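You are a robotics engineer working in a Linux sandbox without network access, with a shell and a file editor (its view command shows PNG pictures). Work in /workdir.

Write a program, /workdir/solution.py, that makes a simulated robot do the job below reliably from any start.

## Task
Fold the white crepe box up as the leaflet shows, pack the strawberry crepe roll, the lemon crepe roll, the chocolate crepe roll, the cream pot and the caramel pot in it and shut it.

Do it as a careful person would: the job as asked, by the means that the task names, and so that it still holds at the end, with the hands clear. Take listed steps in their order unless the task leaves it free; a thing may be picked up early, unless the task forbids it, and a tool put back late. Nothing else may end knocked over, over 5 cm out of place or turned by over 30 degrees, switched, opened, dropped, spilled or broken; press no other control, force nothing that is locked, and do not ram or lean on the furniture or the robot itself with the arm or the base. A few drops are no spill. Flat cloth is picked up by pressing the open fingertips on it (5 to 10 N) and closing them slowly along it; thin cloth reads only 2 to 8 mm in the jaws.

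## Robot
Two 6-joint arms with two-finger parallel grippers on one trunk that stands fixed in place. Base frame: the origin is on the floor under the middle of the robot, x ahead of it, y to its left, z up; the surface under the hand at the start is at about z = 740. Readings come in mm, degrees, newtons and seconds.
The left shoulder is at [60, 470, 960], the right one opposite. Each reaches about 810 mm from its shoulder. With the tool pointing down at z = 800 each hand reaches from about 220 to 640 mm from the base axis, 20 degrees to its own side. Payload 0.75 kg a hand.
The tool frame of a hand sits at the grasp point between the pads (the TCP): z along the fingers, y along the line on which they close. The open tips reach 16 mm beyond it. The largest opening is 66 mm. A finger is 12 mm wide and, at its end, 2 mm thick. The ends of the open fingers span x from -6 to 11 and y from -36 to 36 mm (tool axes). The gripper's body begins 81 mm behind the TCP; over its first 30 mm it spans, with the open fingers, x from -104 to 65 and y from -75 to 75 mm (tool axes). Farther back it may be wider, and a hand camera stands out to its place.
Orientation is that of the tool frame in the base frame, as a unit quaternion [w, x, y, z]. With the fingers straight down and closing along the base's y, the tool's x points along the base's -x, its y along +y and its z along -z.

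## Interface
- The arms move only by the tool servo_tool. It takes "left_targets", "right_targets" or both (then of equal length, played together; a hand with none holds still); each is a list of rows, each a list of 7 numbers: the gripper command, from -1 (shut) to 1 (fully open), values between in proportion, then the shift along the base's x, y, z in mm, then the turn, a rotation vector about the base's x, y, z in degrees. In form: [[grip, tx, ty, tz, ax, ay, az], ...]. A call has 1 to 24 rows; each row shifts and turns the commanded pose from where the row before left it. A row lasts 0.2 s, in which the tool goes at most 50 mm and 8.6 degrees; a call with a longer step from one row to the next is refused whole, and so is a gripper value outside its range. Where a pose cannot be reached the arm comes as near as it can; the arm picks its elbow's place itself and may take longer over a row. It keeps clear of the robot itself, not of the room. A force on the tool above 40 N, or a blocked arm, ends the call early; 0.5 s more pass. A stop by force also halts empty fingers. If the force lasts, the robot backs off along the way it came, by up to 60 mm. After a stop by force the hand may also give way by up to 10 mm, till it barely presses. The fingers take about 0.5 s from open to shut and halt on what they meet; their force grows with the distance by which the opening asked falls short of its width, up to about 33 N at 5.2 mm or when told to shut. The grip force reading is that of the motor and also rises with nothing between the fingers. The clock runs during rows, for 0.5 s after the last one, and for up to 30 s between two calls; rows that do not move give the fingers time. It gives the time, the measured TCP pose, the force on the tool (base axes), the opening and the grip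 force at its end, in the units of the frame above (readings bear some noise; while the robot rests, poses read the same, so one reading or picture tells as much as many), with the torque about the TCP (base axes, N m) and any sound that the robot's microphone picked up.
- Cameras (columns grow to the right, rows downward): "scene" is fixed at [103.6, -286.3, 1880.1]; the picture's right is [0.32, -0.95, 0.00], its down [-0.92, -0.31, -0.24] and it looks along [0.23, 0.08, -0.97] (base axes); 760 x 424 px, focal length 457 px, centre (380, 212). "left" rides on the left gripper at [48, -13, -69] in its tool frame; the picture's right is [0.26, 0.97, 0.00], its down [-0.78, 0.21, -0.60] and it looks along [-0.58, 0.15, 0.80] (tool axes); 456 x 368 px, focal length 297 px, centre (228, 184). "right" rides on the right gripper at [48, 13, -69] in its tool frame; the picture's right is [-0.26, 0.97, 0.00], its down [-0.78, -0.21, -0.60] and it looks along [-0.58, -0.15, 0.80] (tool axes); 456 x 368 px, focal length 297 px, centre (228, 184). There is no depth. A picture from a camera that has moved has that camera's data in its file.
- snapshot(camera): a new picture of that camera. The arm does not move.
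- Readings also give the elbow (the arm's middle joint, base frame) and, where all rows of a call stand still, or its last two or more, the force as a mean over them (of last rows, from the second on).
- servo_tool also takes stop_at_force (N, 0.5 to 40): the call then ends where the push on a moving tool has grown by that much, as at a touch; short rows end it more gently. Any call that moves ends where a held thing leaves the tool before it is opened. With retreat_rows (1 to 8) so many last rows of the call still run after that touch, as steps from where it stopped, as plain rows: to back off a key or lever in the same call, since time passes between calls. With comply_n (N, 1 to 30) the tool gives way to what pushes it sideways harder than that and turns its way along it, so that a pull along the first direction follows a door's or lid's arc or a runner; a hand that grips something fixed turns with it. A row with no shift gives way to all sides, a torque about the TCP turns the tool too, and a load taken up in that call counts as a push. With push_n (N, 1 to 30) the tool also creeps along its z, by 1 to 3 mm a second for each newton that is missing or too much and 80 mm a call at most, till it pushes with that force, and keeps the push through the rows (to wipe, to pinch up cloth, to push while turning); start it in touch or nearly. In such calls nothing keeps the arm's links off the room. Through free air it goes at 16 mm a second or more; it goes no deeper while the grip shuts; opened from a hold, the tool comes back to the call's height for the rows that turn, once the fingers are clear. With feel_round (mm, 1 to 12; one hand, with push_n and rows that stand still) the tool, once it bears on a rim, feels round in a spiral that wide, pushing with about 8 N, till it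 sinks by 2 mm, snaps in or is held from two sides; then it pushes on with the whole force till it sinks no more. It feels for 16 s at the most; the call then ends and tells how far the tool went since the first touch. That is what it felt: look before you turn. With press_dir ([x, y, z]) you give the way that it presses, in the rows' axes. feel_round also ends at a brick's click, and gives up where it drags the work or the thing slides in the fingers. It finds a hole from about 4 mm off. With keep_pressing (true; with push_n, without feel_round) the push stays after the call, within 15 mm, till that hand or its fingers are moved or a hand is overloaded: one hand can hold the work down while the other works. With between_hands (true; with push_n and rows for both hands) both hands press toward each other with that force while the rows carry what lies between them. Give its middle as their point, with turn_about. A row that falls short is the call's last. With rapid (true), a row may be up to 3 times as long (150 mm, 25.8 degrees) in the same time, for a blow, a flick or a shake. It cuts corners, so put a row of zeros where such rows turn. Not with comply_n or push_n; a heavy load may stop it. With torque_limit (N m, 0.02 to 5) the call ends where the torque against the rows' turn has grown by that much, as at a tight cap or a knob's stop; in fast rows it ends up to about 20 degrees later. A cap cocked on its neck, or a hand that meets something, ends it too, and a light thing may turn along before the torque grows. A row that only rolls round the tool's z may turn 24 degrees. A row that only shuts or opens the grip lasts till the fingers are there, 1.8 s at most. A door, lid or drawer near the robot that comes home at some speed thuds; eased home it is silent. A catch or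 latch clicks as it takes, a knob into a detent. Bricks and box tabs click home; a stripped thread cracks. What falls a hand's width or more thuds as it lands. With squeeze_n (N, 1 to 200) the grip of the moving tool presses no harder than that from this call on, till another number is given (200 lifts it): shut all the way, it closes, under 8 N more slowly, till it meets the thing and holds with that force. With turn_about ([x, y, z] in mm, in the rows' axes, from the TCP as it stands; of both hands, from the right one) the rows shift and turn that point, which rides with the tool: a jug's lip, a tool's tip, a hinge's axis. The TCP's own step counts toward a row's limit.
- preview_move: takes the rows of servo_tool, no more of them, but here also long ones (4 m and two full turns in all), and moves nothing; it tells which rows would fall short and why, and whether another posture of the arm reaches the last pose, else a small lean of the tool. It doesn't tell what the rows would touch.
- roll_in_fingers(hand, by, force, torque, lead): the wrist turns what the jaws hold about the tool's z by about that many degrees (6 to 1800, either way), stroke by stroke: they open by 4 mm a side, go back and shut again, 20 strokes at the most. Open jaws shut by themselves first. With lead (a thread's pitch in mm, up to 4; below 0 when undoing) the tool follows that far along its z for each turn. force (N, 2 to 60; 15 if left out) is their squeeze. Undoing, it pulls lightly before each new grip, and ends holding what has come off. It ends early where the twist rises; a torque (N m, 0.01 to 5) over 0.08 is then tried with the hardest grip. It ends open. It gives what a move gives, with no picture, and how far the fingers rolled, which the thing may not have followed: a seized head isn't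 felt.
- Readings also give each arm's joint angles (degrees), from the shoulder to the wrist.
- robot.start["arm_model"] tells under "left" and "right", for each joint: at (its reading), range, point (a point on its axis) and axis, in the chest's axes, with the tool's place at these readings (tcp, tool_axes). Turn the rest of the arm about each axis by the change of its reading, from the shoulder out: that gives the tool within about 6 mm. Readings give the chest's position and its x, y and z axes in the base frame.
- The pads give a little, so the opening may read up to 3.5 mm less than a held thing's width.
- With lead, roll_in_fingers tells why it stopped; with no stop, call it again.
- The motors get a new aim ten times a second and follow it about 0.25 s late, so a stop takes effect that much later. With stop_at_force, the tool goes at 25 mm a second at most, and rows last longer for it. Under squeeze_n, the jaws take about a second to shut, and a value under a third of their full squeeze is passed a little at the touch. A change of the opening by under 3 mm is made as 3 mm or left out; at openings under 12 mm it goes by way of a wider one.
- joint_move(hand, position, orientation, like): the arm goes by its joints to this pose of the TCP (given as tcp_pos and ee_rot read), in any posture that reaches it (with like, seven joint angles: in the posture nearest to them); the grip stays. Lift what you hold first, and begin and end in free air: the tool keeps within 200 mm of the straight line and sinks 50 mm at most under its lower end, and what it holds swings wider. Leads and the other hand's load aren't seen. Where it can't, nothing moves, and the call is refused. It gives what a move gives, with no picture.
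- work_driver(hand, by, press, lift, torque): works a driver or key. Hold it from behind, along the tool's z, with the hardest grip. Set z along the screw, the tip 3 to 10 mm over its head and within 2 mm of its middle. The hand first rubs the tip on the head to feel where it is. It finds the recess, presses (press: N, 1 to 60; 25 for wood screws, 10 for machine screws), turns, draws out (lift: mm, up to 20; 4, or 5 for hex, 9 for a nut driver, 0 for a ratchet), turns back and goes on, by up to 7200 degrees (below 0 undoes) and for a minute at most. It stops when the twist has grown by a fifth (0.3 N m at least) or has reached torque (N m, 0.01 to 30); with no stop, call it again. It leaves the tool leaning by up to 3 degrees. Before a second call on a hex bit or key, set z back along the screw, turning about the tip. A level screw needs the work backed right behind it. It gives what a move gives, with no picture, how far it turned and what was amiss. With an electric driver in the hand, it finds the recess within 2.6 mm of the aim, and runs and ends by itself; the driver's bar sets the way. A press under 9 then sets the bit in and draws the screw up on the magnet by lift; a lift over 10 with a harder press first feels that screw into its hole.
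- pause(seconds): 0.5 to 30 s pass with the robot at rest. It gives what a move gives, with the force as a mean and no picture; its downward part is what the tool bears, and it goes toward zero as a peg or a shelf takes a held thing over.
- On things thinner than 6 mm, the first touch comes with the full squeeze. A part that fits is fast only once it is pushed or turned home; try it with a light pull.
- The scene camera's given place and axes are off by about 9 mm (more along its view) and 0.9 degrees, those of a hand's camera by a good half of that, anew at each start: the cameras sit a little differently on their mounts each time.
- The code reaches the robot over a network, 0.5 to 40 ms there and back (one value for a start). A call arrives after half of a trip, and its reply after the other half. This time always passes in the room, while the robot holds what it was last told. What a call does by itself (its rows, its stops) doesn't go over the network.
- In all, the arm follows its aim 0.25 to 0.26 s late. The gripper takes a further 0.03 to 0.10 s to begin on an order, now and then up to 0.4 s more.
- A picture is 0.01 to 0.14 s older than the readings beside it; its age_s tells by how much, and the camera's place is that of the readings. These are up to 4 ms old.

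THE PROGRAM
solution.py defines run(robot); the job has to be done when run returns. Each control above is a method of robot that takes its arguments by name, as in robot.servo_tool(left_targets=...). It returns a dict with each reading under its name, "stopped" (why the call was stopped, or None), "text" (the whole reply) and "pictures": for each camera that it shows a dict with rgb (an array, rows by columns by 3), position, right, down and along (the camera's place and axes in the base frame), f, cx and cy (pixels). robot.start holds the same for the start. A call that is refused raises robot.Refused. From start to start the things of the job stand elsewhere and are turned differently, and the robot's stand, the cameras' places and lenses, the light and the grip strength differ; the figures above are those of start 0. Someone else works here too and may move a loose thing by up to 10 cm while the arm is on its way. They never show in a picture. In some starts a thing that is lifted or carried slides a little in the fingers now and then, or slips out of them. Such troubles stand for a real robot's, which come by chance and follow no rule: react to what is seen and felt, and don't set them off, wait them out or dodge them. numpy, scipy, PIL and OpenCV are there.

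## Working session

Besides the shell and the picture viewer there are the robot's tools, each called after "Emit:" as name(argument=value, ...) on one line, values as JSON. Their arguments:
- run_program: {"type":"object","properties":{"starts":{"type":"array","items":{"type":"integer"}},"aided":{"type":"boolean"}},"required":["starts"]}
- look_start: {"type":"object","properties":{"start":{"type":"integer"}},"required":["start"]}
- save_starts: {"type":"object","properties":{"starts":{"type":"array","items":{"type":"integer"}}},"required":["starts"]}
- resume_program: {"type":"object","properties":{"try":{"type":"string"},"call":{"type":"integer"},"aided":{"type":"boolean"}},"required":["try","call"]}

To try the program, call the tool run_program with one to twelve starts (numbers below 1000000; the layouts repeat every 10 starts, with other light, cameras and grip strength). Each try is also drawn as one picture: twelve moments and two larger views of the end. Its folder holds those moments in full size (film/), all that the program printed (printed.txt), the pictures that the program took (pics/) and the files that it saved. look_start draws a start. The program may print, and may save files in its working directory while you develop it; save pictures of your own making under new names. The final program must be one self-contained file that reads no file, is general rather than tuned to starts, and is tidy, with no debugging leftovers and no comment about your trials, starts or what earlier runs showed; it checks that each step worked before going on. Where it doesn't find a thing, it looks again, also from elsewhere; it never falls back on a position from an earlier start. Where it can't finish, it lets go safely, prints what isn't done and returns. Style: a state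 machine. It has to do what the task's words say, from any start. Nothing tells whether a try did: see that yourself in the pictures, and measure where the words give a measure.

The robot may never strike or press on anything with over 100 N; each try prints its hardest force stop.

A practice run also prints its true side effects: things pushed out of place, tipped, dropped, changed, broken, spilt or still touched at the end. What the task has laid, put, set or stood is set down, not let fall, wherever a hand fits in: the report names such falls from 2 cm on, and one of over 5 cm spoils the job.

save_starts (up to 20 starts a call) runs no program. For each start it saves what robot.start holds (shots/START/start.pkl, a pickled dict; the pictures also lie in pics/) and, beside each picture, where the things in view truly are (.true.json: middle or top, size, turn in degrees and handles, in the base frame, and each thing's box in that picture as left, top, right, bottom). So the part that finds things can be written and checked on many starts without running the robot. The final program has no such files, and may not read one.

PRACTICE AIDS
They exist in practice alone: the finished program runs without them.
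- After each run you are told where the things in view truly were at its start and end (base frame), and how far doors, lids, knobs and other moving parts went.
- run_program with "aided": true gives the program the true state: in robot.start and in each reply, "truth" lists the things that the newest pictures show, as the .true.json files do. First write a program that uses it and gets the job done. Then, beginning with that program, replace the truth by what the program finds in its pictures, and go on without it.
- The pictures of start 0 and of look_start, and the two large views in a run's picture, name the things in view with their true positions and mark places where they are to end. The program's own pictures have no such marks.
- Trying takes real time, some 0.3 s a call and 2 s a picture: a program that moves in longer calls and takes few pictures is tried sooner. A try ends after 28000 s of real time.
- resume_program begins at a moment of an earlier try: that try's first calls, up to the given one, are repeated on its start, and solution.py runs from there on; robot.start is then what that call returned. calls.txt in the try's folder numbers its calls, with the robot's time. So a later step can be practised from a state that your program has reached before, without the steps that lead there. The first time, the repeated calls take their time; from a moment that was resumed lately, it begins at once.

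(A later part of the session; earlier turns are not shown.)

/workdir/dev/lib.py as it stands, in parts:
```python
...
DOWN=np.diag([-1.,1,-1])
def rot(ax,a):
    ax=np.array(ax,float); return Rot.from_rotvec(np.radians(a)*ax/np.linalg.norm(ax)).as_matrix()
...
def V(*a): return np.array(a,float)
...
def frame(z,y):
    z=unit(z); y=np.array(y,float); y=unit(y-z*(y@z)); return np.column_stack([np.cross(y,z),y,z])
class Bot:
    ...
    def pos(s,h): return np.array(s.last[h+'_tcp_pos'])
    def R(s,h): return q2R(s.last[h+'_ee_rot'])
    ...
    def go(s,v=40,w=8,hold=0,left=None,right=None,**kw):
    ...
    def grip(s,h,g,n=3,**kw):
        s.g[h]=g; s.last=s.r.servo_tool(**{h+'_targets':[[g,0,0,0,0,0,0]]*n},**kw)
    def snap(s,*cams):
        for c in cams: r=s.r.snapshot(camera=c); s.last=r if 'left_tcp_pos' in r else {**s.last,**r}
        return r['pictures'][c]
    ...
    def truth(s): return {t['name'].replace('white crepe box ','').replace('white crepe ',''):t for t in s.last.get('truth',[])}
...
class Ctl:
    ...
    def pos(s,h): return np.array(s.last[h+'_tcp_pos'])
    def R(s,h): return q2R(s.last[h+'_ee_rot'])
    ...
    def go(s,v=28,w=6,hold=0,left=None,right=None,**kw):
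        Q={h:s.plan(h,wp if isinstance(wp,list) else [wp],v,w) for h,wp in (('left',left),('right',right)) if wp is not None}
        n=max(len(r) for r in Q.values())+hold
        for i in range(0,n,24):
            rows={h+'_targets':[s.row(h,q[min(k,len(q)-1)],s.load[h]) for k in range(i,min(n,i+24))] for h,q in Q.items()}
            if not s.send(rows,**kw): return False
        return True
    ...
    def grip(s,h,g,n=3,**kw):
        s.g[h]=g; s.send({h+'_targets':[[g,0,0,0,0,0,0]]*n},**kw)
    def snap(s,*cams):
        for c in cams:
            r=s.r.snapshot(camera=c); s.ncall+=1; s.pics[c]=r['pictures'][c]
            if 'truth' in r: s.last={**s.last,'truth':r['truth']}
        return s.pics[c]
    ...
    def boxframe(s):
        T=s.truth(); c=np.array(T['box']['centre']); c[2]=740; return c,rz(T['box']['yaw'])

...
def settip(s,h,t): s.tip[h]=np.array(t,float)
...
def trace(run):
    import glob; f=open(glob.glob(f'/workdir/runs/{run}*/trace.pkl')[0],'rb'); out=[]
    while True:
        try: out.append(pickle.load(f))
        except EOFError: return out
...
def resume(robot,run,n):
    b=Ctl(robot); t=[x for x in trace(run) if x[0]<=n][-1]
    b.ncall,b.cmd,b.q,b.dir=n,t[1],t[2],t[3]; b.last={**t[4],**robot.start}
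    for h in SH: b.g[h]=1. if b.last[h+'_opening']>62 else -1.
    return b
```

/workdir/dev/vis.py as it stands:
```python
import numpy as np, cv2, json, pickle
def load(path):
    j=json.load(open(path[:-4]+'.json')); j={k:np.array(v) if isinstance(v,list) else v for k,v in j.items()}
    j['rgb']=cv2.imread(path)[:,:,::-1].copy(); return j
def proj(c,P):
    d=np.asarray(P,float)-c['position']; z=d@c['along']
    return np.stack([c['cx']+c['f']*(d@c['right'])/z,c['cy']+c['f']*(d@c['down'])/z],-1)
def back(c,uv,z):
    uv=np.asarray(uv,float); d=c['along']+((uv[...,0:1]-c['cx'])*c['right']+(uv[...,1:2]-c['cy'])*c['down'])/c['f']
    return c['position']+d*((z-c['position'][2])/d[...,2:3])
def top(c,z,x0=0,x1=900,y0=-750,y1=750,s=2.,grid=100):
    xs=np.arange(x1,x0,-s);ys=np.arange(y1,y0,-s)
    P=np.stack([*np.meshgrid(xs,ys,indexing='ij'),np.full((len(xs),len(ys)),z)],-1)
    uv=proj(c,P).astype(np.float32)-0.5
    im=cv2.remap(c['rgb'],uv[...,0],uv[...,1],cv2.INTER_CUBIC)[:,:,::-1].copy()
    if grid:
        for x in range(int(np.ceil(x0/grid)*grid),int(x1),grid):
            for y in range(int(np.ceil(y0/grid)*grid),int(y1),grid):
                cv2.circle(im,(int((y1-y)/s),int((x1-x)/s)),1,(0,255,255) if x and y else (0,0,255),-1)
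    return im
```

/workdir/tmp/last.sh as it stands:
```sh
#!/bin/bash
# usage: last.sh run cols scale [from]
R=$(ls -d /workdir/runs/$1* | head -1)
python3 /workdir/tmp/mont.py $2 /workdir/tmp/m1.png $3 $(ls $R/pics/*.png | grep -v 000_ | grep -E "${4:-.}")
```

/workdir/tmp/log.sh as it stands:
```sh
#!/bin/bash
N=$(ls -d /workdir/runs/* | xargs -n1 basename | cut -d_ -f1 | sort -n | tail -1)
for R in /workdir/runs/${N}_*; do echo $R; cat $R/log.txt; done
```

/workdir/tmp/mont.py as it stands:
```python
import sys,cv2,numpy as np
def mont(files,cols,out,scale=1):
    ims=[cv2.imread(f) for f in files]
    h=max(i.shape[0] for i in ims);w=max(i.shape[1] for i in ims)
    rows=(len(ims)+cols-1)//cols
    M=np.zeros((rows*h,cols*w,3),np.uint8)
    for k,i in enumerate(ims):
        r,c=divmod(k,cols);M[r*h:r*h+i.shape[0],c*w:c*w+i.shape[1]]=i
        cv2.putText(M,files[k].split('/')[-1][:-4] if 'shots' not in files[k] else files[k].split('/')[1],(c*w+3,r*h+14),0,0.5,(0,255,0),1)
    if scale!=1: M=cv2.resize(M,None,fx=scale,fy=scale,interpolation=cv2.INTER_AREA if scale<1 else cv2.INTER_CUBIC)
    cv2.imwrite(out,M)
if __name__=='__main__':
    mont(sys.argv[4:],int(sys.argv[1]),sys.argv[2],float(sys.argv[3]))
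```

Emit:
run_program(starts=[0], aided=true)

```text
start 0: the program ran to its end; ended at 210 s after 73 calls; force stops 0; side effects: none; picture: runs/033_start0/film.png
truly, at the start (base frame, mm): white crepe box middle [397.0, 154.0, 741.0], turned 178.0 degrees; strawberry crepe roll middle [451.0, 466.0, 750.0], turned -32.0 degrees; white crepe box inside top [397.0, 152.0, 743.0], turned 178.0 degrees; lemon crepe roll middle [654.0, 356.0, 750.0], turned -144.0 degrees; chocolate crepe roll middle [624.0, -430.0, 750.0], turned -144.0 degrees; cream pot middle [348.0, -395.0, 750.0], turned -99.0 degrees; caramel pot middle [328.0, -513.0, 750.0], turned -80.0 degrees; white crepe box right lid wing middle [271.0, -107.0, 741.0], turned to 0.0 degrees (shut 90.0, open 0.0); white crepe box lid middle [389.0, -107.0, 741.0], turned to 0.0 degrees (shut 90.0, open 0.0); white crepe box lid flap middle [385.0, -231.0, 741.0], turned to 0.0 degrees (shut 90.0, open 0.0); white crepe box right side middle [269.0, 158.0, 741.0], turned to 0.0 degrees (shut 90.0, open 0.0); white crepe box right front ear middle [273.0, 290.0, 741.0], turned to -0.0 degrees (shut 90.0, open 0.0); white crepe box front wall middle [401.0, 287.0, 741.0], turned to -0.0 degrees (shut 90.0, open 0.0); white crepe box right back ear middle [265.0, 25.0, 741.0], turned to 0.0 degrees (shut 90.0, open 0.0); white crepe box back wall middle [393.0, 21.0, 741.0], turned to -0.0 degrees (shut 90.0, open 0.0); white crepe box left lid wing middle [507.0, -115.0, 741.0], turned to 0.0 degrees (shut 90.0, open 0.0)
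truly, at the end (base frame, mm): white crepe box middle [383.0, 287.0, 746.0], turned 174.0 degrees; strawberry crepe roll middle [456.0, 510.0, 750.0], turned -9.0 degrees; white crepe box inside top [382.0, 286.0, 748.0], turned 174.0 degrees; lemon crepe roll middle [654.0, 356.0, 750.0], turned -144.0 degrees; chocolate crepe roll middle [624.0, -430.0, 750.0], turned -144.0 degrees; cream pot middle [348.0, -395.0, 750.0], turned -99.0 degrees; caramel pot middle [328.0, -513.0, 750.0], turned -80.0 degrees; white crepe box right front ear middle [268.0, 409.0, 779.0], turned to 78.3 degrees (shut 90.0, open 0.0); white crepe box front wall middle [397.0, 420.0, 753.0], turned to 2.9 degrees (shut 90.0, open 0.0); white crepe box wall top middle [401.0, 449.0, 756.0], turned to 1.3 degrees (shut 90.0, open 0.0); white crepe box right side middle [255.0, 302.0, 747.0], turned to 0.5 degrees (shut 90.0, open 0.0); white crepe box inner wall middle [404.0, 478.0, 759.0], turned to 1.3 degrees (shut 90.0, open 0.0); white crepe box left front ear middle [525.0, 405.0, 752.0], turned to 0.9 degrees (shut 90.0, open 0.0); white crepe box right back ear middle [241.0, 170.0, 742.0], turned to 1.4 degrees (shut 90.0, open 0.0); white crepe box left side middle [510.0, 273.0, 746.0], turned to 0.0 degrees (shut 90.0, open 0.0); white crepe box back wall middle [368.0, 155.0, 742.0], turned to 1.5 degrees (shut 90.0, open 0.0)
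truly, parts that move: white crepe box right lid wing turns from 90 (shut) to 0 (open) degrees: 0 at the start, 0 to 1 on the way, 1 at the end; white crepe box lid turns from 90 (shut) to 0 (open) degrees: 0 at the start, 0 to 0 on the way, 0 at the end; white crepe box lid flap turns from 90 (shut) to 0 (open) degrees: 0 at the start, 0 to 0.3 on the way, 0.3 at the end; white crepe box right side turns from 90 (shut) to 0 (open) degrees: 0 at the start, -1.6 to 3.4 on the way, 0.5 at the end; white crepe box right front ear turns from 90 (shut) to 0 (open) degrees: -0 at the start, -4.7 to 145.2 on the way, 78.3 at the end; white crepe box front wall turns from 90 (shut) to 0 (open) degrees: -0 at the start, -0 to 7.2 on the way, 2.9 at the end; white crepe box right back ear turns from 90 (shut) to 0 (open) degrees: 0 at the start, 0 to 1.8 on the way, 1.4 at the end; white crepe box back wall turns from 90 (shut) to 0 (open) degrees: -0 at the start, -0.1 to 2.2 on the way, 1.5 at the end
```

```bash
cd /workdir; tmp/log.sh
```

```text
/workdir/runs/033_start0
[[-1.  0.  0.]
 [ 0.  1.  0.]
 [ 0.  0. -1.]]
7  left des [276.5 257.4 740.6] err [ 0.6 -0.5  2.7] F [-3.9  7.  22.7]
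op 59.6
8  left des [276.4 254.4 740.8] err [ 0.9 -0.5  2.5] F [-7.9  7.1 28.6]
10 59.2 11.3 [-7.   4.7 20. ]
20 59.2 21.9 [-7.7  3.6 14. ]
30 57.2 31.9 [-5.   3.9  8. ]
40 50.4 14.5 [-2.3  4.2  2. ]
50 29.2 14.5 [-0.8  2.7  3.2]
after pinch box ([403.0, 130.0, 742.0], -180.0, 0) {'RFE': 8.7}
grip 0.0 8.2
at 60 box ([403.0, 130.0, 742.0], -180.0, 0) {'RFE': 8.2}
released box ([401.0, 190.0, 758.0], -180.0, 5) {'RFE': 2.4, 'RS': -0.7, 'BW': 1.4}
10s later box ([400.0, 190.0, 758.0], -180.0, 5) {'RFE': 2.3, 'RS': -0.7, 'BW': 1.5}
grip 0.0 4.4
at 60 box ([398.0, 170.0, 750.0], 179.0, 3) {'RFE': 29.7, 'WT': 1.0, 'IW': 0.8, 'RBE': 1.6, 'BW': 1.6}
released box ([401.0, 253.0, 760.0], -180.0, 4) {'RFE': 3.1, 'WT': 0.9, 'RS': -0.8, 'IW': 0.7, 'RBE': 1.2, 'BW': 1.3, 'LBE': 1.2}
10s later box ([401.0, 253.0, 760.0], 180.0, 5) {'RFE': 2.9, 'WT': 0.9, 'RS': -0.9, 'IW': 0.7, 'RBE': 1.2, 'BW': 1.3, 'LBE': 1.2}
grip 0.0 4.3
at 90 box ([394.0, 238.0, 743.0], 180.0, 1) {'RFE': 54.6, 'FW': 1.0, 'RS': 1.1, 'WT': 1.3, 'IW': 1.1, 'RBE': 1.3, 'BW': 1.0, 'LBE': 1.3}
released box ([398.0, 312.0, 760.0], 179.0, 4) {'RFE': 5.3, 'FW': 0.8, 'WT': 1.3, 'IW': 1.3, 'RBE': 1.3, 'BW': 1.2, 'LBE': 1.2, 'RLW': 0.9}
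10s later box ([399.0, 313.0, 761.0], 179.0, 5) {'RFE': 5.1, 'FW': 0.8, 'WT': 1.3, 'IW': 1.3, 'RBE': 1.3, 'BW': 1.3, 'LBE': 1.2, 'RLW': 0.9}
grip 0.0 3.9
at 120 box ([391.0, 293.0, 748.0], 179.0, 3) {'RFE': 16.8, 'RS': 1.3, 'FW': 2.6, 'WT': 1.8, 'IW': 1.2, 'RBE': 1.4, 'LFE': 1.0, 'BW': 1.5, 'LBE': 1.3, 'RLW': 1.0}
released box ([390.0, 298.0, 748.0], 178.0, 3) {'RFE': 6.4, 'IW': 1.2, 'WT': 1.8, 'FW': 3.4, 'RS': 0.9, 'LFE': 1.0, 'RBE': 1.4, 'BW': 1.5, 'LBE': 1.3}
10s later box ([390.0, 298.0, 748.0], 178.0, 3) {'RFE': 6.4, 'IW': 1.2, 'WT': 1.8, 'FW': 3.4, 'RS': 0.9, 'LFE': 1.0, 'RBE': 1.4, 'BW': 1.5, 'LBE': 1.3}
grip 2.0 31.6
at 145 box ([396.0, 298.0, 746.0], 176.0, 2) {'RFE': 145.2, 'FW': 3.7, 'WT': 2.5, 'IW': 2.3, 'RBE': 1.4, 'BW': 1.2, 'LFE': 1.0, 'LBE': 1.1, 'RLW': 1.0}
released box ([389.0, 293.0, 747.0], 176.0, 2) {'RFE': 75.0, 'RS': 1.0, 'FW': 2.6, 'WT': 2.2, 'IW': 2.2, 'LFE': 1.0, 'RBE': 1.2, 'BW': 1.4, 'LBE': 1.2, 'RLW': 1.0}
10s later box ([389.0, 293.0, 747.0], 176.0, 2) {'RFE': 75.0, 'RS': 1.0, 'FW': 2.6, 'WT': 2.2, 'IW': 2.2, 'LFE': 1.0, 'RBE': 1.2, 'BW': 1.4, 'LBE': 1.2, 'RLW': 1.0}
grip 1.6 71.2
at 145 box ([396.0, 280.0, 748.0], 174.0, 3) {'RFE': 144.2, 'RS': -0.8, 'FW': 0.9, 'WT': 1.3, 'IW': 1.4, 'RBE': 1.7, 'BW': 1.4, 'LFE': 0.9, 'LBE': 1.5}
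released box ([383.0, 287.0, 746.0], 174.0, 2) {'RFE': 78.3, 'FW': 2.9, 'WT': 1.3, 'IW': 1.3, 'LFE': 0.9, 'RBE': 1.4, 'BW': 1.5, 'LBE': 1.3}
10s later box ([383.0, 287.0, 746.0], 174.0, 2) {'RFE': 78.3, 'FW': 2.9, 'WT': 1.3, 'IW': 1.3, 'LFE': 0.9, 'RBE': 1.4, 'BW': 1.5, 'LBE': 1.3}
```

View /workdir/runs/033_start0/film.png

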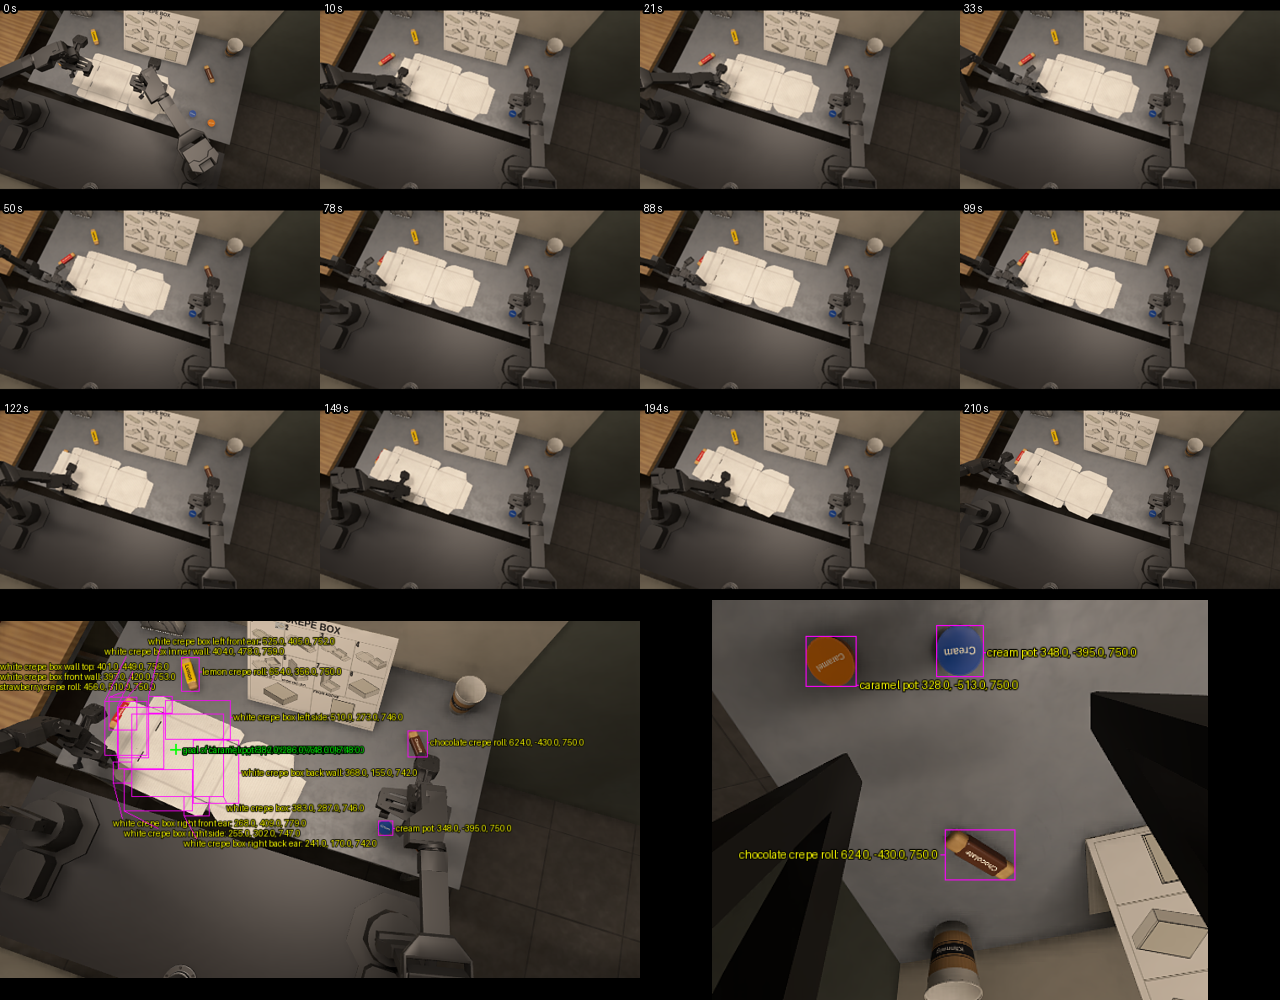

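```bash
cd /workdir; tmp/last.sh 033 3 1
```

```text
(no output)
```

View /workdir/tmp/m1.png

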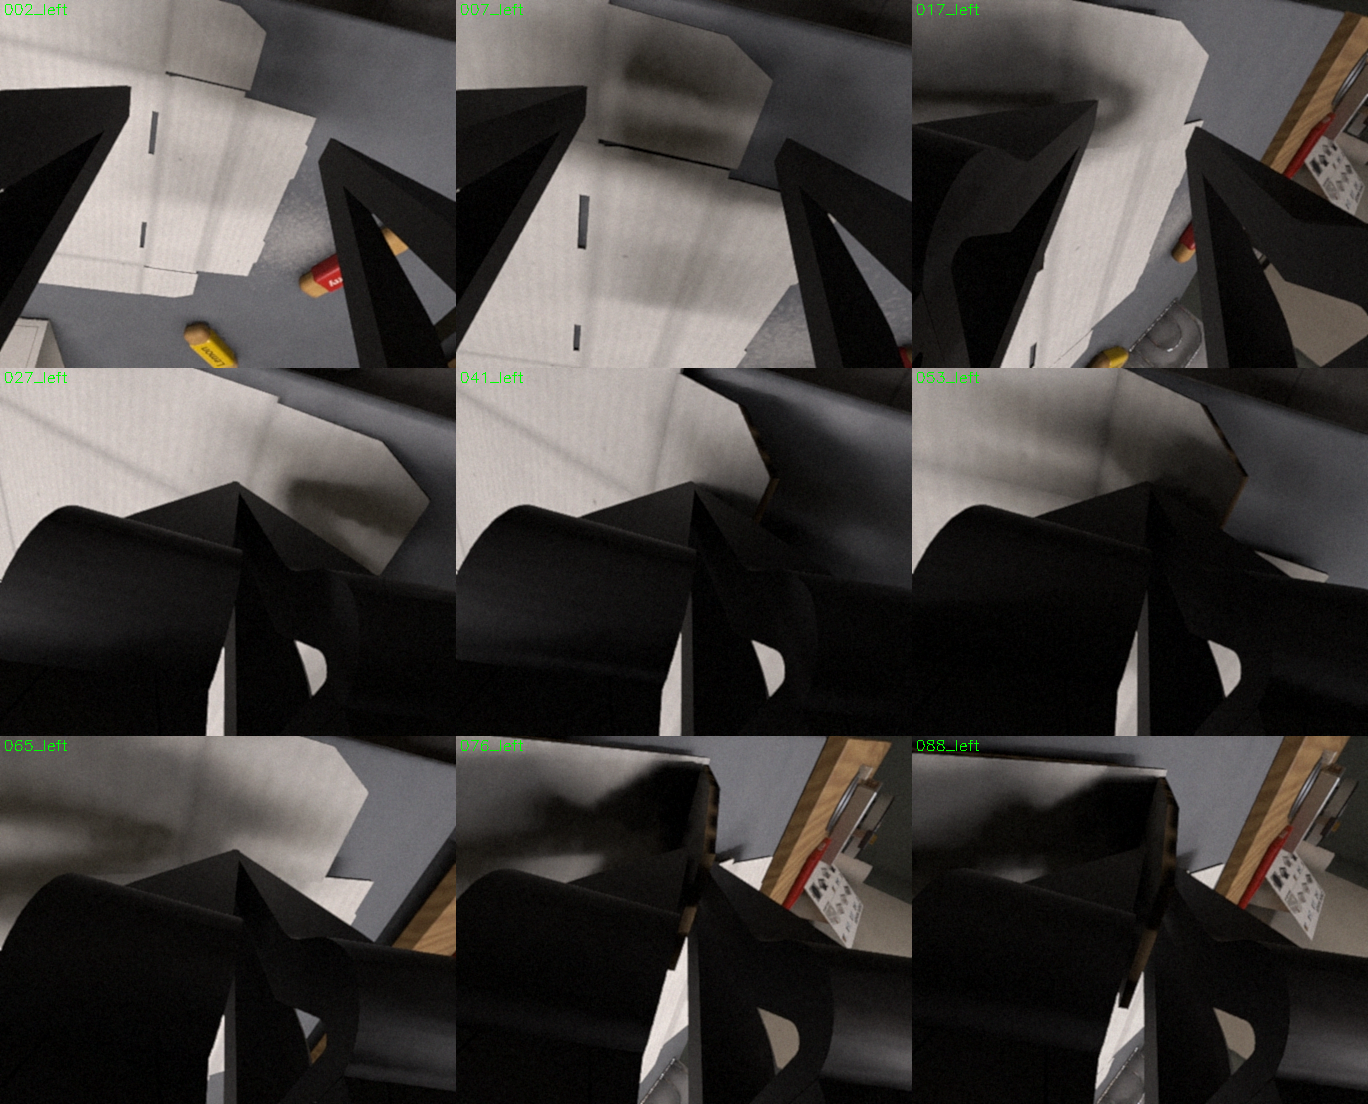

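```bash
cd /workdir; tail -3 runs/033_start0/calls.txt; cat > solution.py <<'E'
import sys; sys.path.insert(0,'/workdir/dev')
from lib import *
Z=V(0,0,1)
@experiment
def run(robot):
    b=resume(robot,'033',95); h='left'; name='right front ear'
    op=lambda:b.last[h+'_opening']
    b.snap('scene')
    def geo():
        c,B=b.boxframe(); return c+B@V(124,-103.1,4),-B[:,1]
    b.settip(h,(0,0,0))
    def wait(t):
        while t>0: b.last={**b.last,**robot.pause(seconds=min(t,30))}; b.ncall+=1; t-=30
    for A,hold in ((145,60),(145,240),(55,0),(40,0),(90,0),(90,120),(20,0)):
        H,o=geo(); ax=np.cross(o,Z); th=b.truth()[name]['now']
        def pose(a,d,n=0):
            u=rot(ax,a)@o; nn=rot(ax,a)@Z; return H+u*d+nn*n,frame(-u,-nn)
        e=th
        b.g[h]=-.1
        b.go(left=[pose(e,110)]); b.go(left=[pose(e,48)],v=15)
        b.grip(h,-1,n=6,squeeze_n=25); print('grip',op(),b.truth()[name]['now'])
        if A==20:
            b.go(left=[(pose(a,52)[0],pose(max(a,36),52)[1]) for a in np.linspace(e,A,8)])
        else: b.go(left=[pose(a,46) for a in np.linspace(e,A,int(abs(A-e)/6)+2)])
        wait(hold)
        print('at',A,hold,b.truth()[name]['now'])
        back=max(.6*A,th) if A>=90 else min(th,A*1.4+9)
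        b.go(left=[pose(a,46) for a in np.linspace(max(A,36),back,int(abs(A-back)/6)+2)])
        b.grip(h,1); b.go(left=[pose(back,110)]); print('released',b.truth()[name]['now'])
E
```

```text
71 198.8 s servo_tool
72 199.9 s servo_tool
73 210.4 s pause
```

```bash
cd /workdir; head -9 runs/033_start0/calls.txt; grep -c . runs/033_start0/calls.txt; python -c "
import sys; sys.path.insert(0,'dev')
from lib import *
print(trace('033')[-1][0])"
```

```text
1 2.5 s servo_tool
2 2.6 s snapshot
3 4.3 s servo_tool
4 5.0 s servo_tool
5 5.7 s servo_tool
6 5.8 s snapshot
7 7.3 s servo_tool
8 9.5 s servo_tool
9 10.4 s servo_tool
73
72
```

```bash
cd /workdir; sed -i "s/'033',95/'033',73/" solution.py
```

```text
(no output)
```

Emit:
resume_program(try="033_start0", call=73, aided=true)

```text
start 0: the program ran to its end; ended at 725 s after 64 calls; force stops 0; side effects: none; picture: runs/034_start0/film.png
truly, at the start (base frame, mm): white crepe box middle [397.0, 154.0, 741.0], turned 178.0 degrees; strawberry crepe roll middle [451.0, 466.0, 750.0], turned -32.0 degrees; white crepe box inside top [397.0, 152.0, 743.0], turned 178.0 degrees; lemon crepe roll middle [654.0, 356.0, 750.0], turned -144.0 degrees; chocolate crepe roll middle [624.0, -430.0, 750.0], turned -144.0 degrees; cream pot middle [348.0, -395.0, 750.0], turned -99.0 degrees; caramel pot middle [328.0, -513.0, 750.0], turned -80.0 degrees; white crepe box right lid wing middle [271.0, -107.0, 741.0], turned to 0.0 degrees (shut 90.0, open 0.0); white crepe box lid middle [389.0, -107.0, 741.0], turned to 0.0 degrees (shut 90.0, open 0.0); white crepe box lid flap middle [385.0, -231.0, 741.0], turned to 0.0 degrees (shut 90.0, open 0.0); white crepe box right side middle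 [269.0, 158.0, 741.0], turned to 0.0 degrees (shut 90.0, open 0.0); white crepe box right front ear middle [273.0, 290.0, 741.0], turned to -0.0 degrees (shut 90.0, open 0.0); white crepe box front wall middle [401.0, 287.0, 741.0], turned to -0.0 degrees (shut 90.0, open 0.0); white crepe box right back ear middle [265.0, 25.0, 741.0], turned to 0.0 degrees (shut 90.0, open 0.0); white crepe box back wall middle [393.0, 21.0, 741.0], turned to -0.0 degrees (shut 90.0, open 0.0); white crepe box left lid wing middle [507.0, -115.0, 741.0], turned to 0.0 degrees (shut 90.0, open 0.0)
truly, at the end (base frame, mm): white crepe box middle [374.0, 243.0, 742.0], turned 166.0 degrees; strawberry crepe roll middle [457.0, 511.0, 750.0], turned -8.0 degrees; white crepe box inside top [373.0, 242.0, 743.0], turned 166.0 degrees; lemon crepe roll middle [654.0, 356.0, 750.0], turned -144.0 degrees; chocolate crepe roll middle [624.0, -430.0, 750.0], turned -144.0 degrees; cream pot middle [348.0, -395.0, 750.0], turned -99.0 degrees; caramel pot middle [328.0, -513.0, 750.0], turned -80.0 degrees; white crepe box right front ear middle [277.0, 389.0, 766.0], turned to 57.0 degrees (shut 90.0, open 0.0); white crepe box inner wall middle [419.0, 430.0, 742.0], turned to 0.8 degrees (shut 90.0, open 0.0); white crepe box wall top middle [412.0, 402.0, 742.0], turned to 0.7 degrees (shut 90.0, open 0.0); white crepe box front wall middle [405.0, 373.0, 742.0], turned to -0.0 degrees (shut 90.0, open 0.0); white crepe box right side middle [249.0, 274.0, 742.0], turned to -0.4 degrees (shut 90.0, open 0.0); white crepe box left front ear middle [529.0, 342.0, 742.0], turned to 0.5 degrees (shut 90.0, open 0.0); white crepe box left side middle [498.0, 213.0, 742.0], turned to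 0.1 degrees (shut 90.0, open 0.0); white crepe box right back ear middle [218.0, 145.0, 742.0], turned to 1.0 degrees (shut 90.0, open 0.0); white crepe box back wall middle [342.0, 114.0, 742.0], turned to 0.0 degrees (shut 90.0, open 0.0)
truly, parts that move: white crepe box right lid wing turns from 90 (shut) to 0 (open) degrees: 0 at the start, 0 to 0 on the way, 0 at the end; white crepe box lid turns from 90 (shut) to 0 (open) degrees: 0 at the start, 0 to 0 on the way, 0 at the end; white crepe box lid flap turns from 90 (shut) to 0 (open) degrees: 0 at the start, 0 to 0.1 on the way, 0.1 at the end; white crepe box right side turns from 90 (shut) to 0 (open) degrees: 0 at the start, -1.8 to 3.4 on the way, -0.4 at the end; white crepe box right front ear turns from 90 (shut) to 0 (open) degrees: -0 at the start, -4.7 to 145.2 on the way, 57 at the end; white crepe box front wall turns from 90 (shut) to 0 (open) degrees: -0 at the start, -0.1 to 7.2 on the way, -0 at the end; white crepe box right back ear turns from 90 (shut) to 0 (open) degrees: 0 at the start, 0 to 1.8 on the way, 1 at the end; white crepe box back wall turns from 90 (shut) to 0 (open) degrees: -0 at the start, -0.4 to 2.2 on the way, 0 at the end
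```

```bash
cd /workdir; tmp/log.sh
```

```text
/workdir/runs/034_start0
grip 2.0 75.4
at 145 60 144.1
released 84.8
grip 1.6 83.0
at 145 240 144.2
released 85.4
grip 1.6 85.4
at 55 0 53.2
released 84.9
grip 1.6 84.4
at 40 0 37.5
released 64.4
grip 2.0 62.3
at 90 0 89.5
released 64.4
grip 1.6 62.6
at 90 120 90.0
released 64.4
grip 2.0 62.2
at 20 0 30.7
released 57.0
```

```bash
cd /workdir; python - <<'E'
import sys; sys.path.insert(0,'dev')
from vis import *
import glob
ims=[]
for n in ('035','038','040','044','071'):
    c=load(f'runs/004_start7/pics/{n}_right.png'); im=c['rgb'][100:368,120:380,::-1]
    im=(255*(im/255.)**0.6).astype(np.uint8)
    ims.append(cv2.resize(im,None,fx=2,fy=2,interpolation=cv2.INTER_CUBIC))
cv2.imwrite('tmp/m1.png',np.hstack(ims[:3]))
E
cat tmp/geo.py | head -40; grep -n "left_tcp\|left_ee" -r runs/004_start7/printed.txt | head; cat runs/004_start7/printed.txt | head -40
```

```text
import sys; sys.path.insert(0,'dev')
from lib import *
from collections import defaultdict
D=defaultdict(list)
for s in range(20):
    T={}
    for c in ('scene','left','right'):
        for t in json.load(open(f'shots/{s}/pics/000_{c}.true.json'))['things']: T[t['name'].replace('white crepe box ','')]=t
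    b=T['white crepe box']; c=np.array(b['centre']); 
    # refine yaw from the farthest part
    yaw=b['yaw']
    for k,sg in (('lid flap',1),('lid',1),('inner wall',-1)):
        if k in T:
            d=sg*(np.array(T[k]['centre'])-c); yaw=np.degrees(np.arctan2(d[1],d[0]))-90; break
    R=rz(yaw)
    for k,t in T.items():
        if 'now' in t:
            D[k,'c'].append(R.T@(np.array(t['centre'])-c)); D[k,'p'].append(R.T@(np.array(t['pivot'])-c)); D[k,'a'].append(R.T@np.array(t['axis']))
            if 'handles' in t: D[k,'h'].append(R.T@(np.array(t['handles'][0])-c))
            D[k,'so']=[t['shut_open']]
for k in sorted({k for k,_ in D}): print(k,len(D[k,'c']),{a:np.mean(D[k,a],0).round(1).tolist() for a in ('c','p','a','h','so') if D[k,a]})
<class 'list'> [{'name': 'white crepe box', 'centre': [382.0, 119.0, 741.0], 'size': [203.0, 213.0, 3.0], 'yaw': -178.0, 'tilt': 0, 'foot_top_z': [740.0, 743.0]}, {'name': 'strawberry crepe roll', 'centre': [369.0, 434.0, 750.0], 'size': [120.0, 32.0, 21.0], 'yaw': 124.0, 'tilt': 0, 'foot_top_z': [740.0, 761.0]}, 
['stopped', 'text', 'taken', 'truth', 'pictures']
taken
 left t 5.3 cmd [400. 100. 900.] err [-2.9  2.9  0.8] rerr [-0.2  0.  -0.2] F [-6.4  7.1 -1. ] op 66.0
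zero left t 6.1 cmd [400. 100. 900.] err [-2.4  2.1  1.1] rerr [-0.2  0.  -0.1] F [-6.8  7.9 -0.7] op 66.0
zero left t 6.8 cmd [400. 100. 900.] err [-2.3  2.1  1.1] rerr [-0.2  0.  -0.1] F [-7.6  6.4 -0.1] op 66.0
zero left t 7.5 cmd [400. 100. 900.] err [-2.2  2.   1.1] rerr [-0.2  0.  -0.1] F [-6.4  6.6 -0.9] op 66.0
y+2 left t 8.3 cmd [400. 102. 900.] err [-2.2  0.   1.1] rerr [-0.2  0.  -0.1] F [-0.4  0.4  1.5] op 66.0
y+2 left t 9.0 cmd [400. 104. 900.] err [-1.5  0.1  0.1] rerr [-0.1  0.1  0. ] F [ 3.2 -3.9  0.6] op 66.0
y+2 left t 9.7 cmd [400. 106. 900.] err [-2.   0.4 -2.1] rerr [0.1 0.3 0. ] F [ 4.7 -6.1  0.8] op 66.0
y+2 left t 10.5 cmd [400. 108. 900.] err [-1.3  0.7 -4.7] rerr [0.3 0.5 0. ] F [ 6.4 -8.3 -1. ] op 66.0
y+2 left t 11.2 cmd [400. 110. 900.] err [-1.7  0.6 -6.6] rerr [0.3 0.6 0. ] F [ 7.5 -8.8 -1.4] op 66.0
y+2 left t 11.9 cmd [400. 112. 900.] err [-2.   0.7 -8.5] rerr [0.6 0.8 0. ] F [  9.  -10.4  -1.4] op 66.0
y-2 left t 12.7 cmd [400. 110. 900.] err [-1.7  3.6 -8.6] rerr [0.6 0.8 0. ] F [ 2.7 -3.5 -3.6] op 66.0
y-2 left t 13.4 cmd [400. 108. 900.] err [-0.8  4.2 -6.8] rerr [0.3 0.6 0.1] F [-1.   2.7 -3.9] op 66.0
y-2 left t 14.1 cmd [400. 106. 900.] err [-0.3  3.8 -3.9] rerr [0.2 0.5 0.1] F [-3.   3.7 -1.8] op 66.0
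y-2 left t 14.8 cmd [400. 104. 900.] err [-0.4  3.3 -0.6] rerr [0.  0.2 0. ] F [-5.4  6.1 -1.9] op 66.0
y-2 left t 15.6 cmd [400. 102. 900.] err [-0.4  3.9  0.7] rerr [-0.1  0.1  0. ] F [-4.8  6.8 -0.4] op 66.0
y-2 left t 16.3 cmd [400. 100. 900.] err [-0.6  3.   1.8] rerr [-0.2  0.   0. ] F [-7.   6.9 -1.2] op 66.0
z-2 left t 17.0 cmd [400. 100. 898.] err [-0.6  3.1  2.9] rerr [-0.2  0.   0. ] F [-3.9  5.5  0.5] op 66.0
z-2 left t 17.8 cmd [400. 100. 896.] err [0.  2.3 4.1] rerr [-0.3 -0.1  0. ] F [-2.3  1.6  1.7] op 66.0
z-2 left t 18.5 cmd [400. 100. 894.] err [0.4 1.8 4.7] rerr [-0.3 -0.2  0. ] F [-1.1  1.6  2.2] op 66.0
z-2 left t 19.2 cmd [400. 100. 892.] err [0.8 1.4 6.2] rerr [-0.5 -0.3  0. ] F [ 1.1 -0.6  2.7] op 66.0
z-2 left t 20.0 cmd [400. 100. 890.] err [1.  1.1 5.8] rerr [-0.5 -0.3  0. ] F [ 0.3 -0.8  3.9] op 66.0
z+2 left t 20.7 cmd [400. 100. 892.] err [0.2 1.9 2.8] rerr [-0.3 -0.2  0. ] F [ 2.3 -1.8  2.1] op 66.0
z+2 left t 21.4 cmd [400. 100. 894.] err [0.  2.1 0.7] rerr [-0.3 -0.1  0. ] F [-1.   2.  -0.4] op 66.0
z+2 left t 22.1 cmd [400. 100. 896.] err [-0.9  3.  -1.3] rerr [0.  0.1 0. ] F [-4.5  4.9 -0.9] op 66.0
z+2 left t 22.9 cmd [400. 100. 898.] err [-1.   3.1 -2.4] rerr [0.1 0.3 0. ] F [-3.9  6.  -2. ] op 66.0
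z+2 left t 23.6 cmd [400. 100. 900.] err [-1.5  3.6 -4.3] rerr [0.3 0.5 0. ] F [-3.6  4.2 -2.6] op 66.0
 left t 35.8 cmd [400. 100. 790.] err [1.1 2.3 5.7] rerr [-0.5 -0.3 -0.1] F [ 0.6 -1.2  2.7] op 0.0
z-3 left t 36.6 cmd [400. 100. 787.] err [1.1 2.5 5.6] rerr [-0.6 -0.3 -0.1] F [ 0.6 -0.6  3.2] op 0.0
z-3 left t 37.3 cmd [400. 100. 784.] err [1.1 2.1 5.8] rerr [-0.5 -0.3 -0.1] F [0.  0.2 3. ] op 0.0
z-3 left t 38.0 cmd [400. 100. 781.] err [1.2 2.1 5.7] rerr [-0.6 -0.3 -0.1] F [ 2.  -0.1  3.3] op 0.0
z-3 left t 38.8 cmd [400. 100. 778.] err [1.1 1.8 5.6] rerr [-0.5 -0.3 -0.1] F [-0.9  0.4  2.7] op 0.0
z-3 left t 39.5 cmd [400. 100. 775.] err [0.6 1.5 6.1] rerr [-0.6 -0.3 -0.1] F [ 0.6 -1.5  2.8] op 0.0
z-3 left t 40.2 cmd [400. 100. 772.] err [0.6 2.1 5.3] rerr [-0.6 -0.3 -0.1] F [ 1.8 -0.1  3.3] op 0.0
z-3 left t 40.9 cmd [400. 100. 769.] err [0.  2.5 4.4] rerr [-0.3 -0.2 -0.1] F [-1.7  2.   3.3] op 0.0
z-3 left t 41.7 cmd [400. 100. 766.] err [0.3 2.  4.3] rerr [-0.5 -0.3 -0.1] F [0.5 0.6 2.8] op 0.0
z-3 left t 42.4 cmd [400. 100. 763.] err [0.4 2.5 5.1] rerr [-0.6 -0.5 -0.1] F [ 0.9 -0.8  1.5] op 0.0
z-3 left t 43.1 cmd [400. 100. 760.] err [-0.1  2.6  4.8] rerr [-0.5 -0.3 -0.1] F [-0.9  2.   2.3] op 0.0
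```

View /workdir/tmp/m1.png

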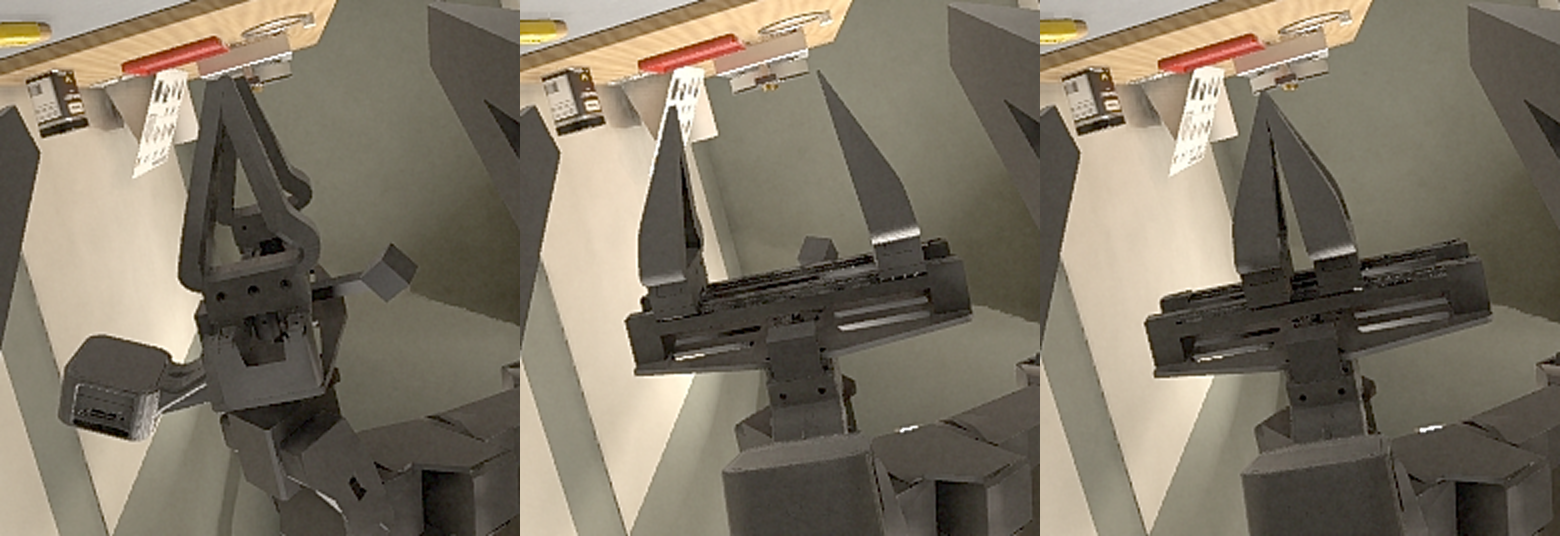

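```bash
cd /workdir; python - <<'E'
import sys; sys.path.insert(0,'dev')
from vis import *
ims=[]
for s in range(10):
    c=load(f'shots/{s}/pics/000_scene.png'); im=top(c,740,x0=50,x1=900,y0=-700,y1=700,s=2.6)
    im=(255*(im/255.)**0.7).astype(np.uint8); cv2.putText(im,str(s),(5,20),0,.7,(0,255,0),2); ims.append(im)
ims+= [ims[0]*0]*2
cv2.imwrite('tmp/m1.png',np.vstack([np.hstack(ims[i:i+3]) for i in range(0,12,3)]))
E
```

```text
(no output)
```

View /workdir/tmp/m1.png

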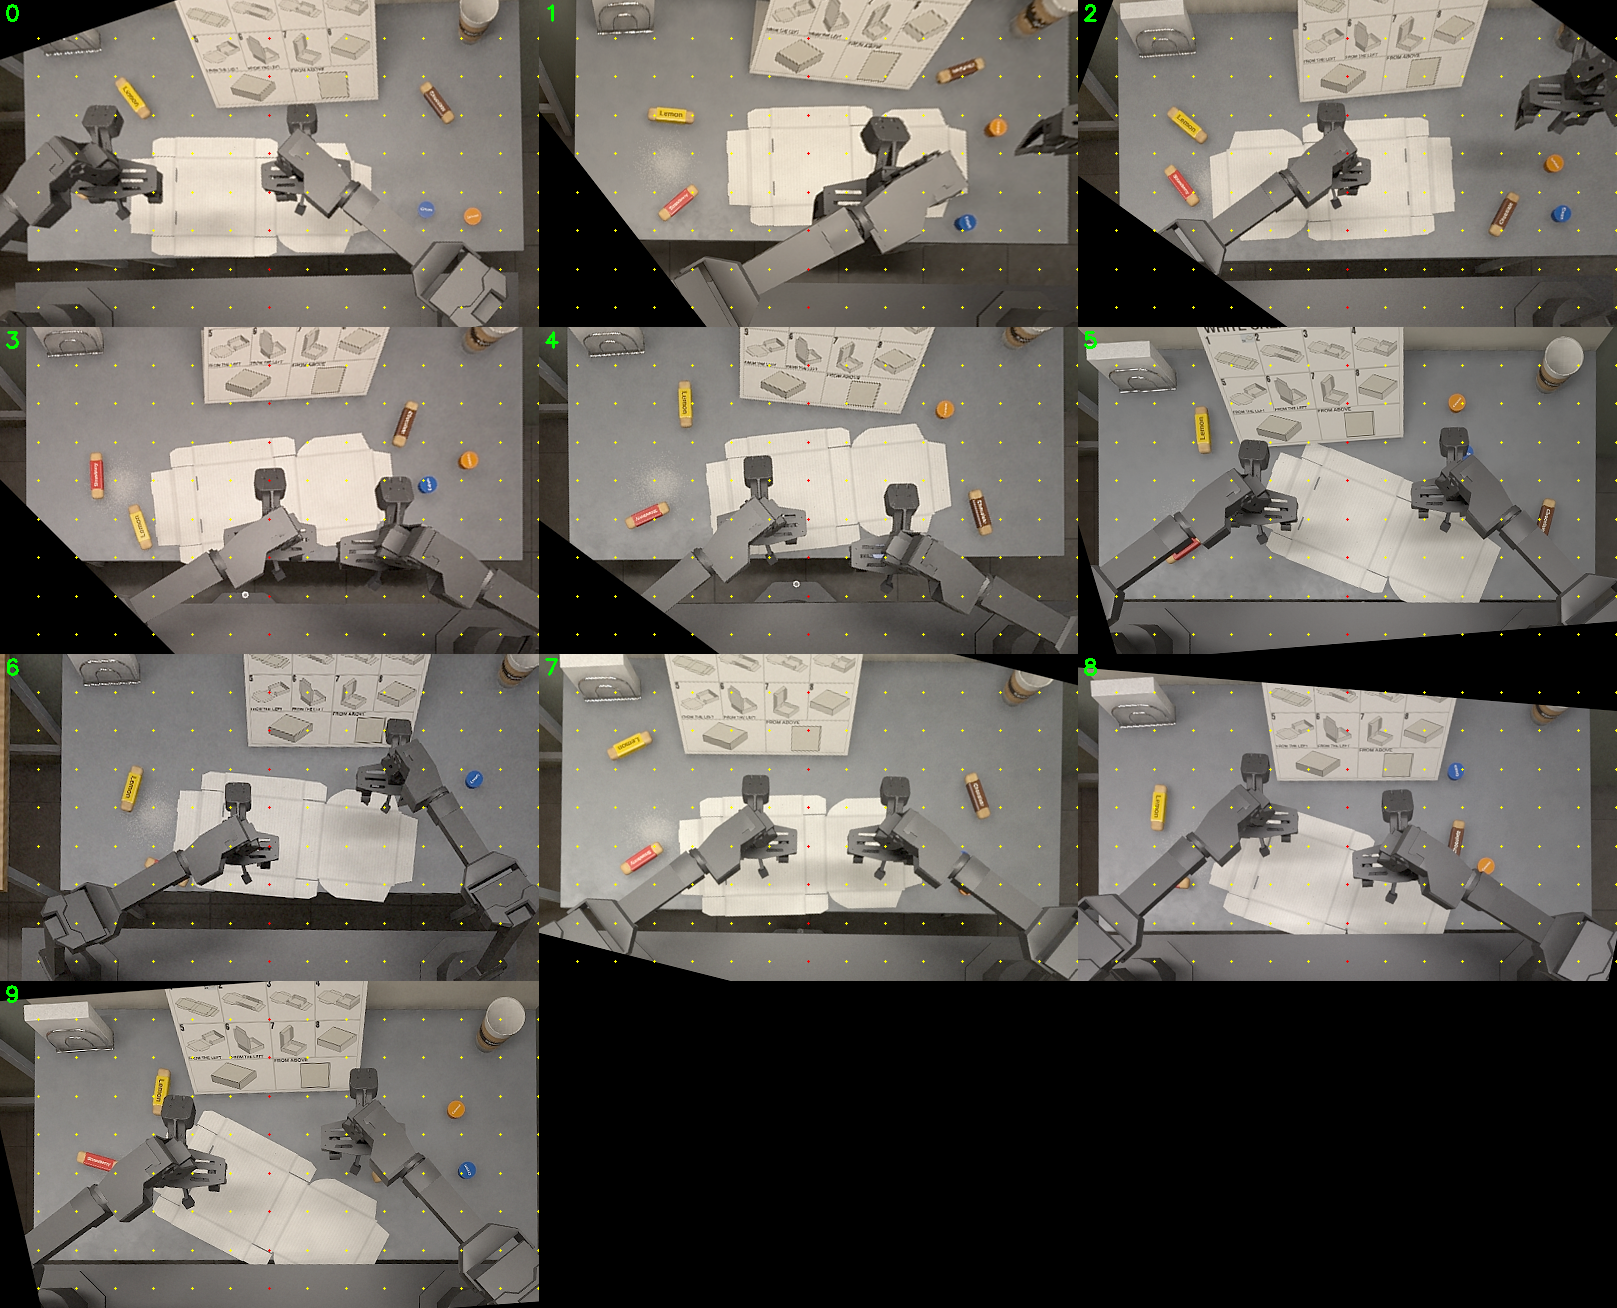

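```bash
cd /workdir; cat > solution.py <<'E'
import sys; sys.path.insert(0,'/workdir/dev')
from lib import *
@experiment
def run(robot):
    b=Ctl(robot); c,B=b.boxframe(); out=[]
    b.go(left=(V(330,400,1000),DOWN),right=(V(330,-400,1000),DOWN)); b.snap('scene'); T=b.truth()
    def lean(dx,dy,y): return frame([-np.tan(np.radians(dx)),-np.tan(np.radians(dy)),-1],y)
    for h,s in (('left',1),('right',-1)):
        P=[((400,200,930),0,0,(0,1,0)),((400,200,850),0,0,(0,1,0)),((330,200,830),0,45,(0,1,0)),((500,200,830),0,45,(0,1,0)),((500,100,830),-20,45,(0,1,0)),
           ((400,20,850),-20,45,(0,1,0)),((400,200,850),0,0,(-1,0,0)),((480,220,830),10,20,(-1,0,0)),((450,200,830),-45,10,(-1,0,0)),((330,200,830),40,15,(-1,0,0)),((330,200,830),0,15,(-1,0,0)),
           ((400,200,850),0,0,(-1,1,0)),((400,200,850),0,0,(1,1,0)),((400,200,850),0,0,(1,0,0)),((450,150,830),-40,10,(1,0,0)),((330,200,830),0,15,(1,0,0)),((400,200,850),0,0,(0,1,0))]
        for p,dx,dy,y in P:
            try: b.go(**{h:(V(p[0],s*p[1],p[2]),lean(dx,s*dy,(s*y[0],y[1],0)))},v=40,w=7.5)
            except ValueError as e: print(e); continue
            pic=b.snap(h); out.append(dict(h=h,pic=pic,pos=b.pos(h),R=b.R(h),q=b.last[h+'_joint angles'],dir=b.dir[h].copy()))
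        b.go(**{h:(V(330,s*400,1000),DOWN)})
    pickle.dump((T,out),open('cal.pkl','wb'))
E
```

```text
(no output)
```

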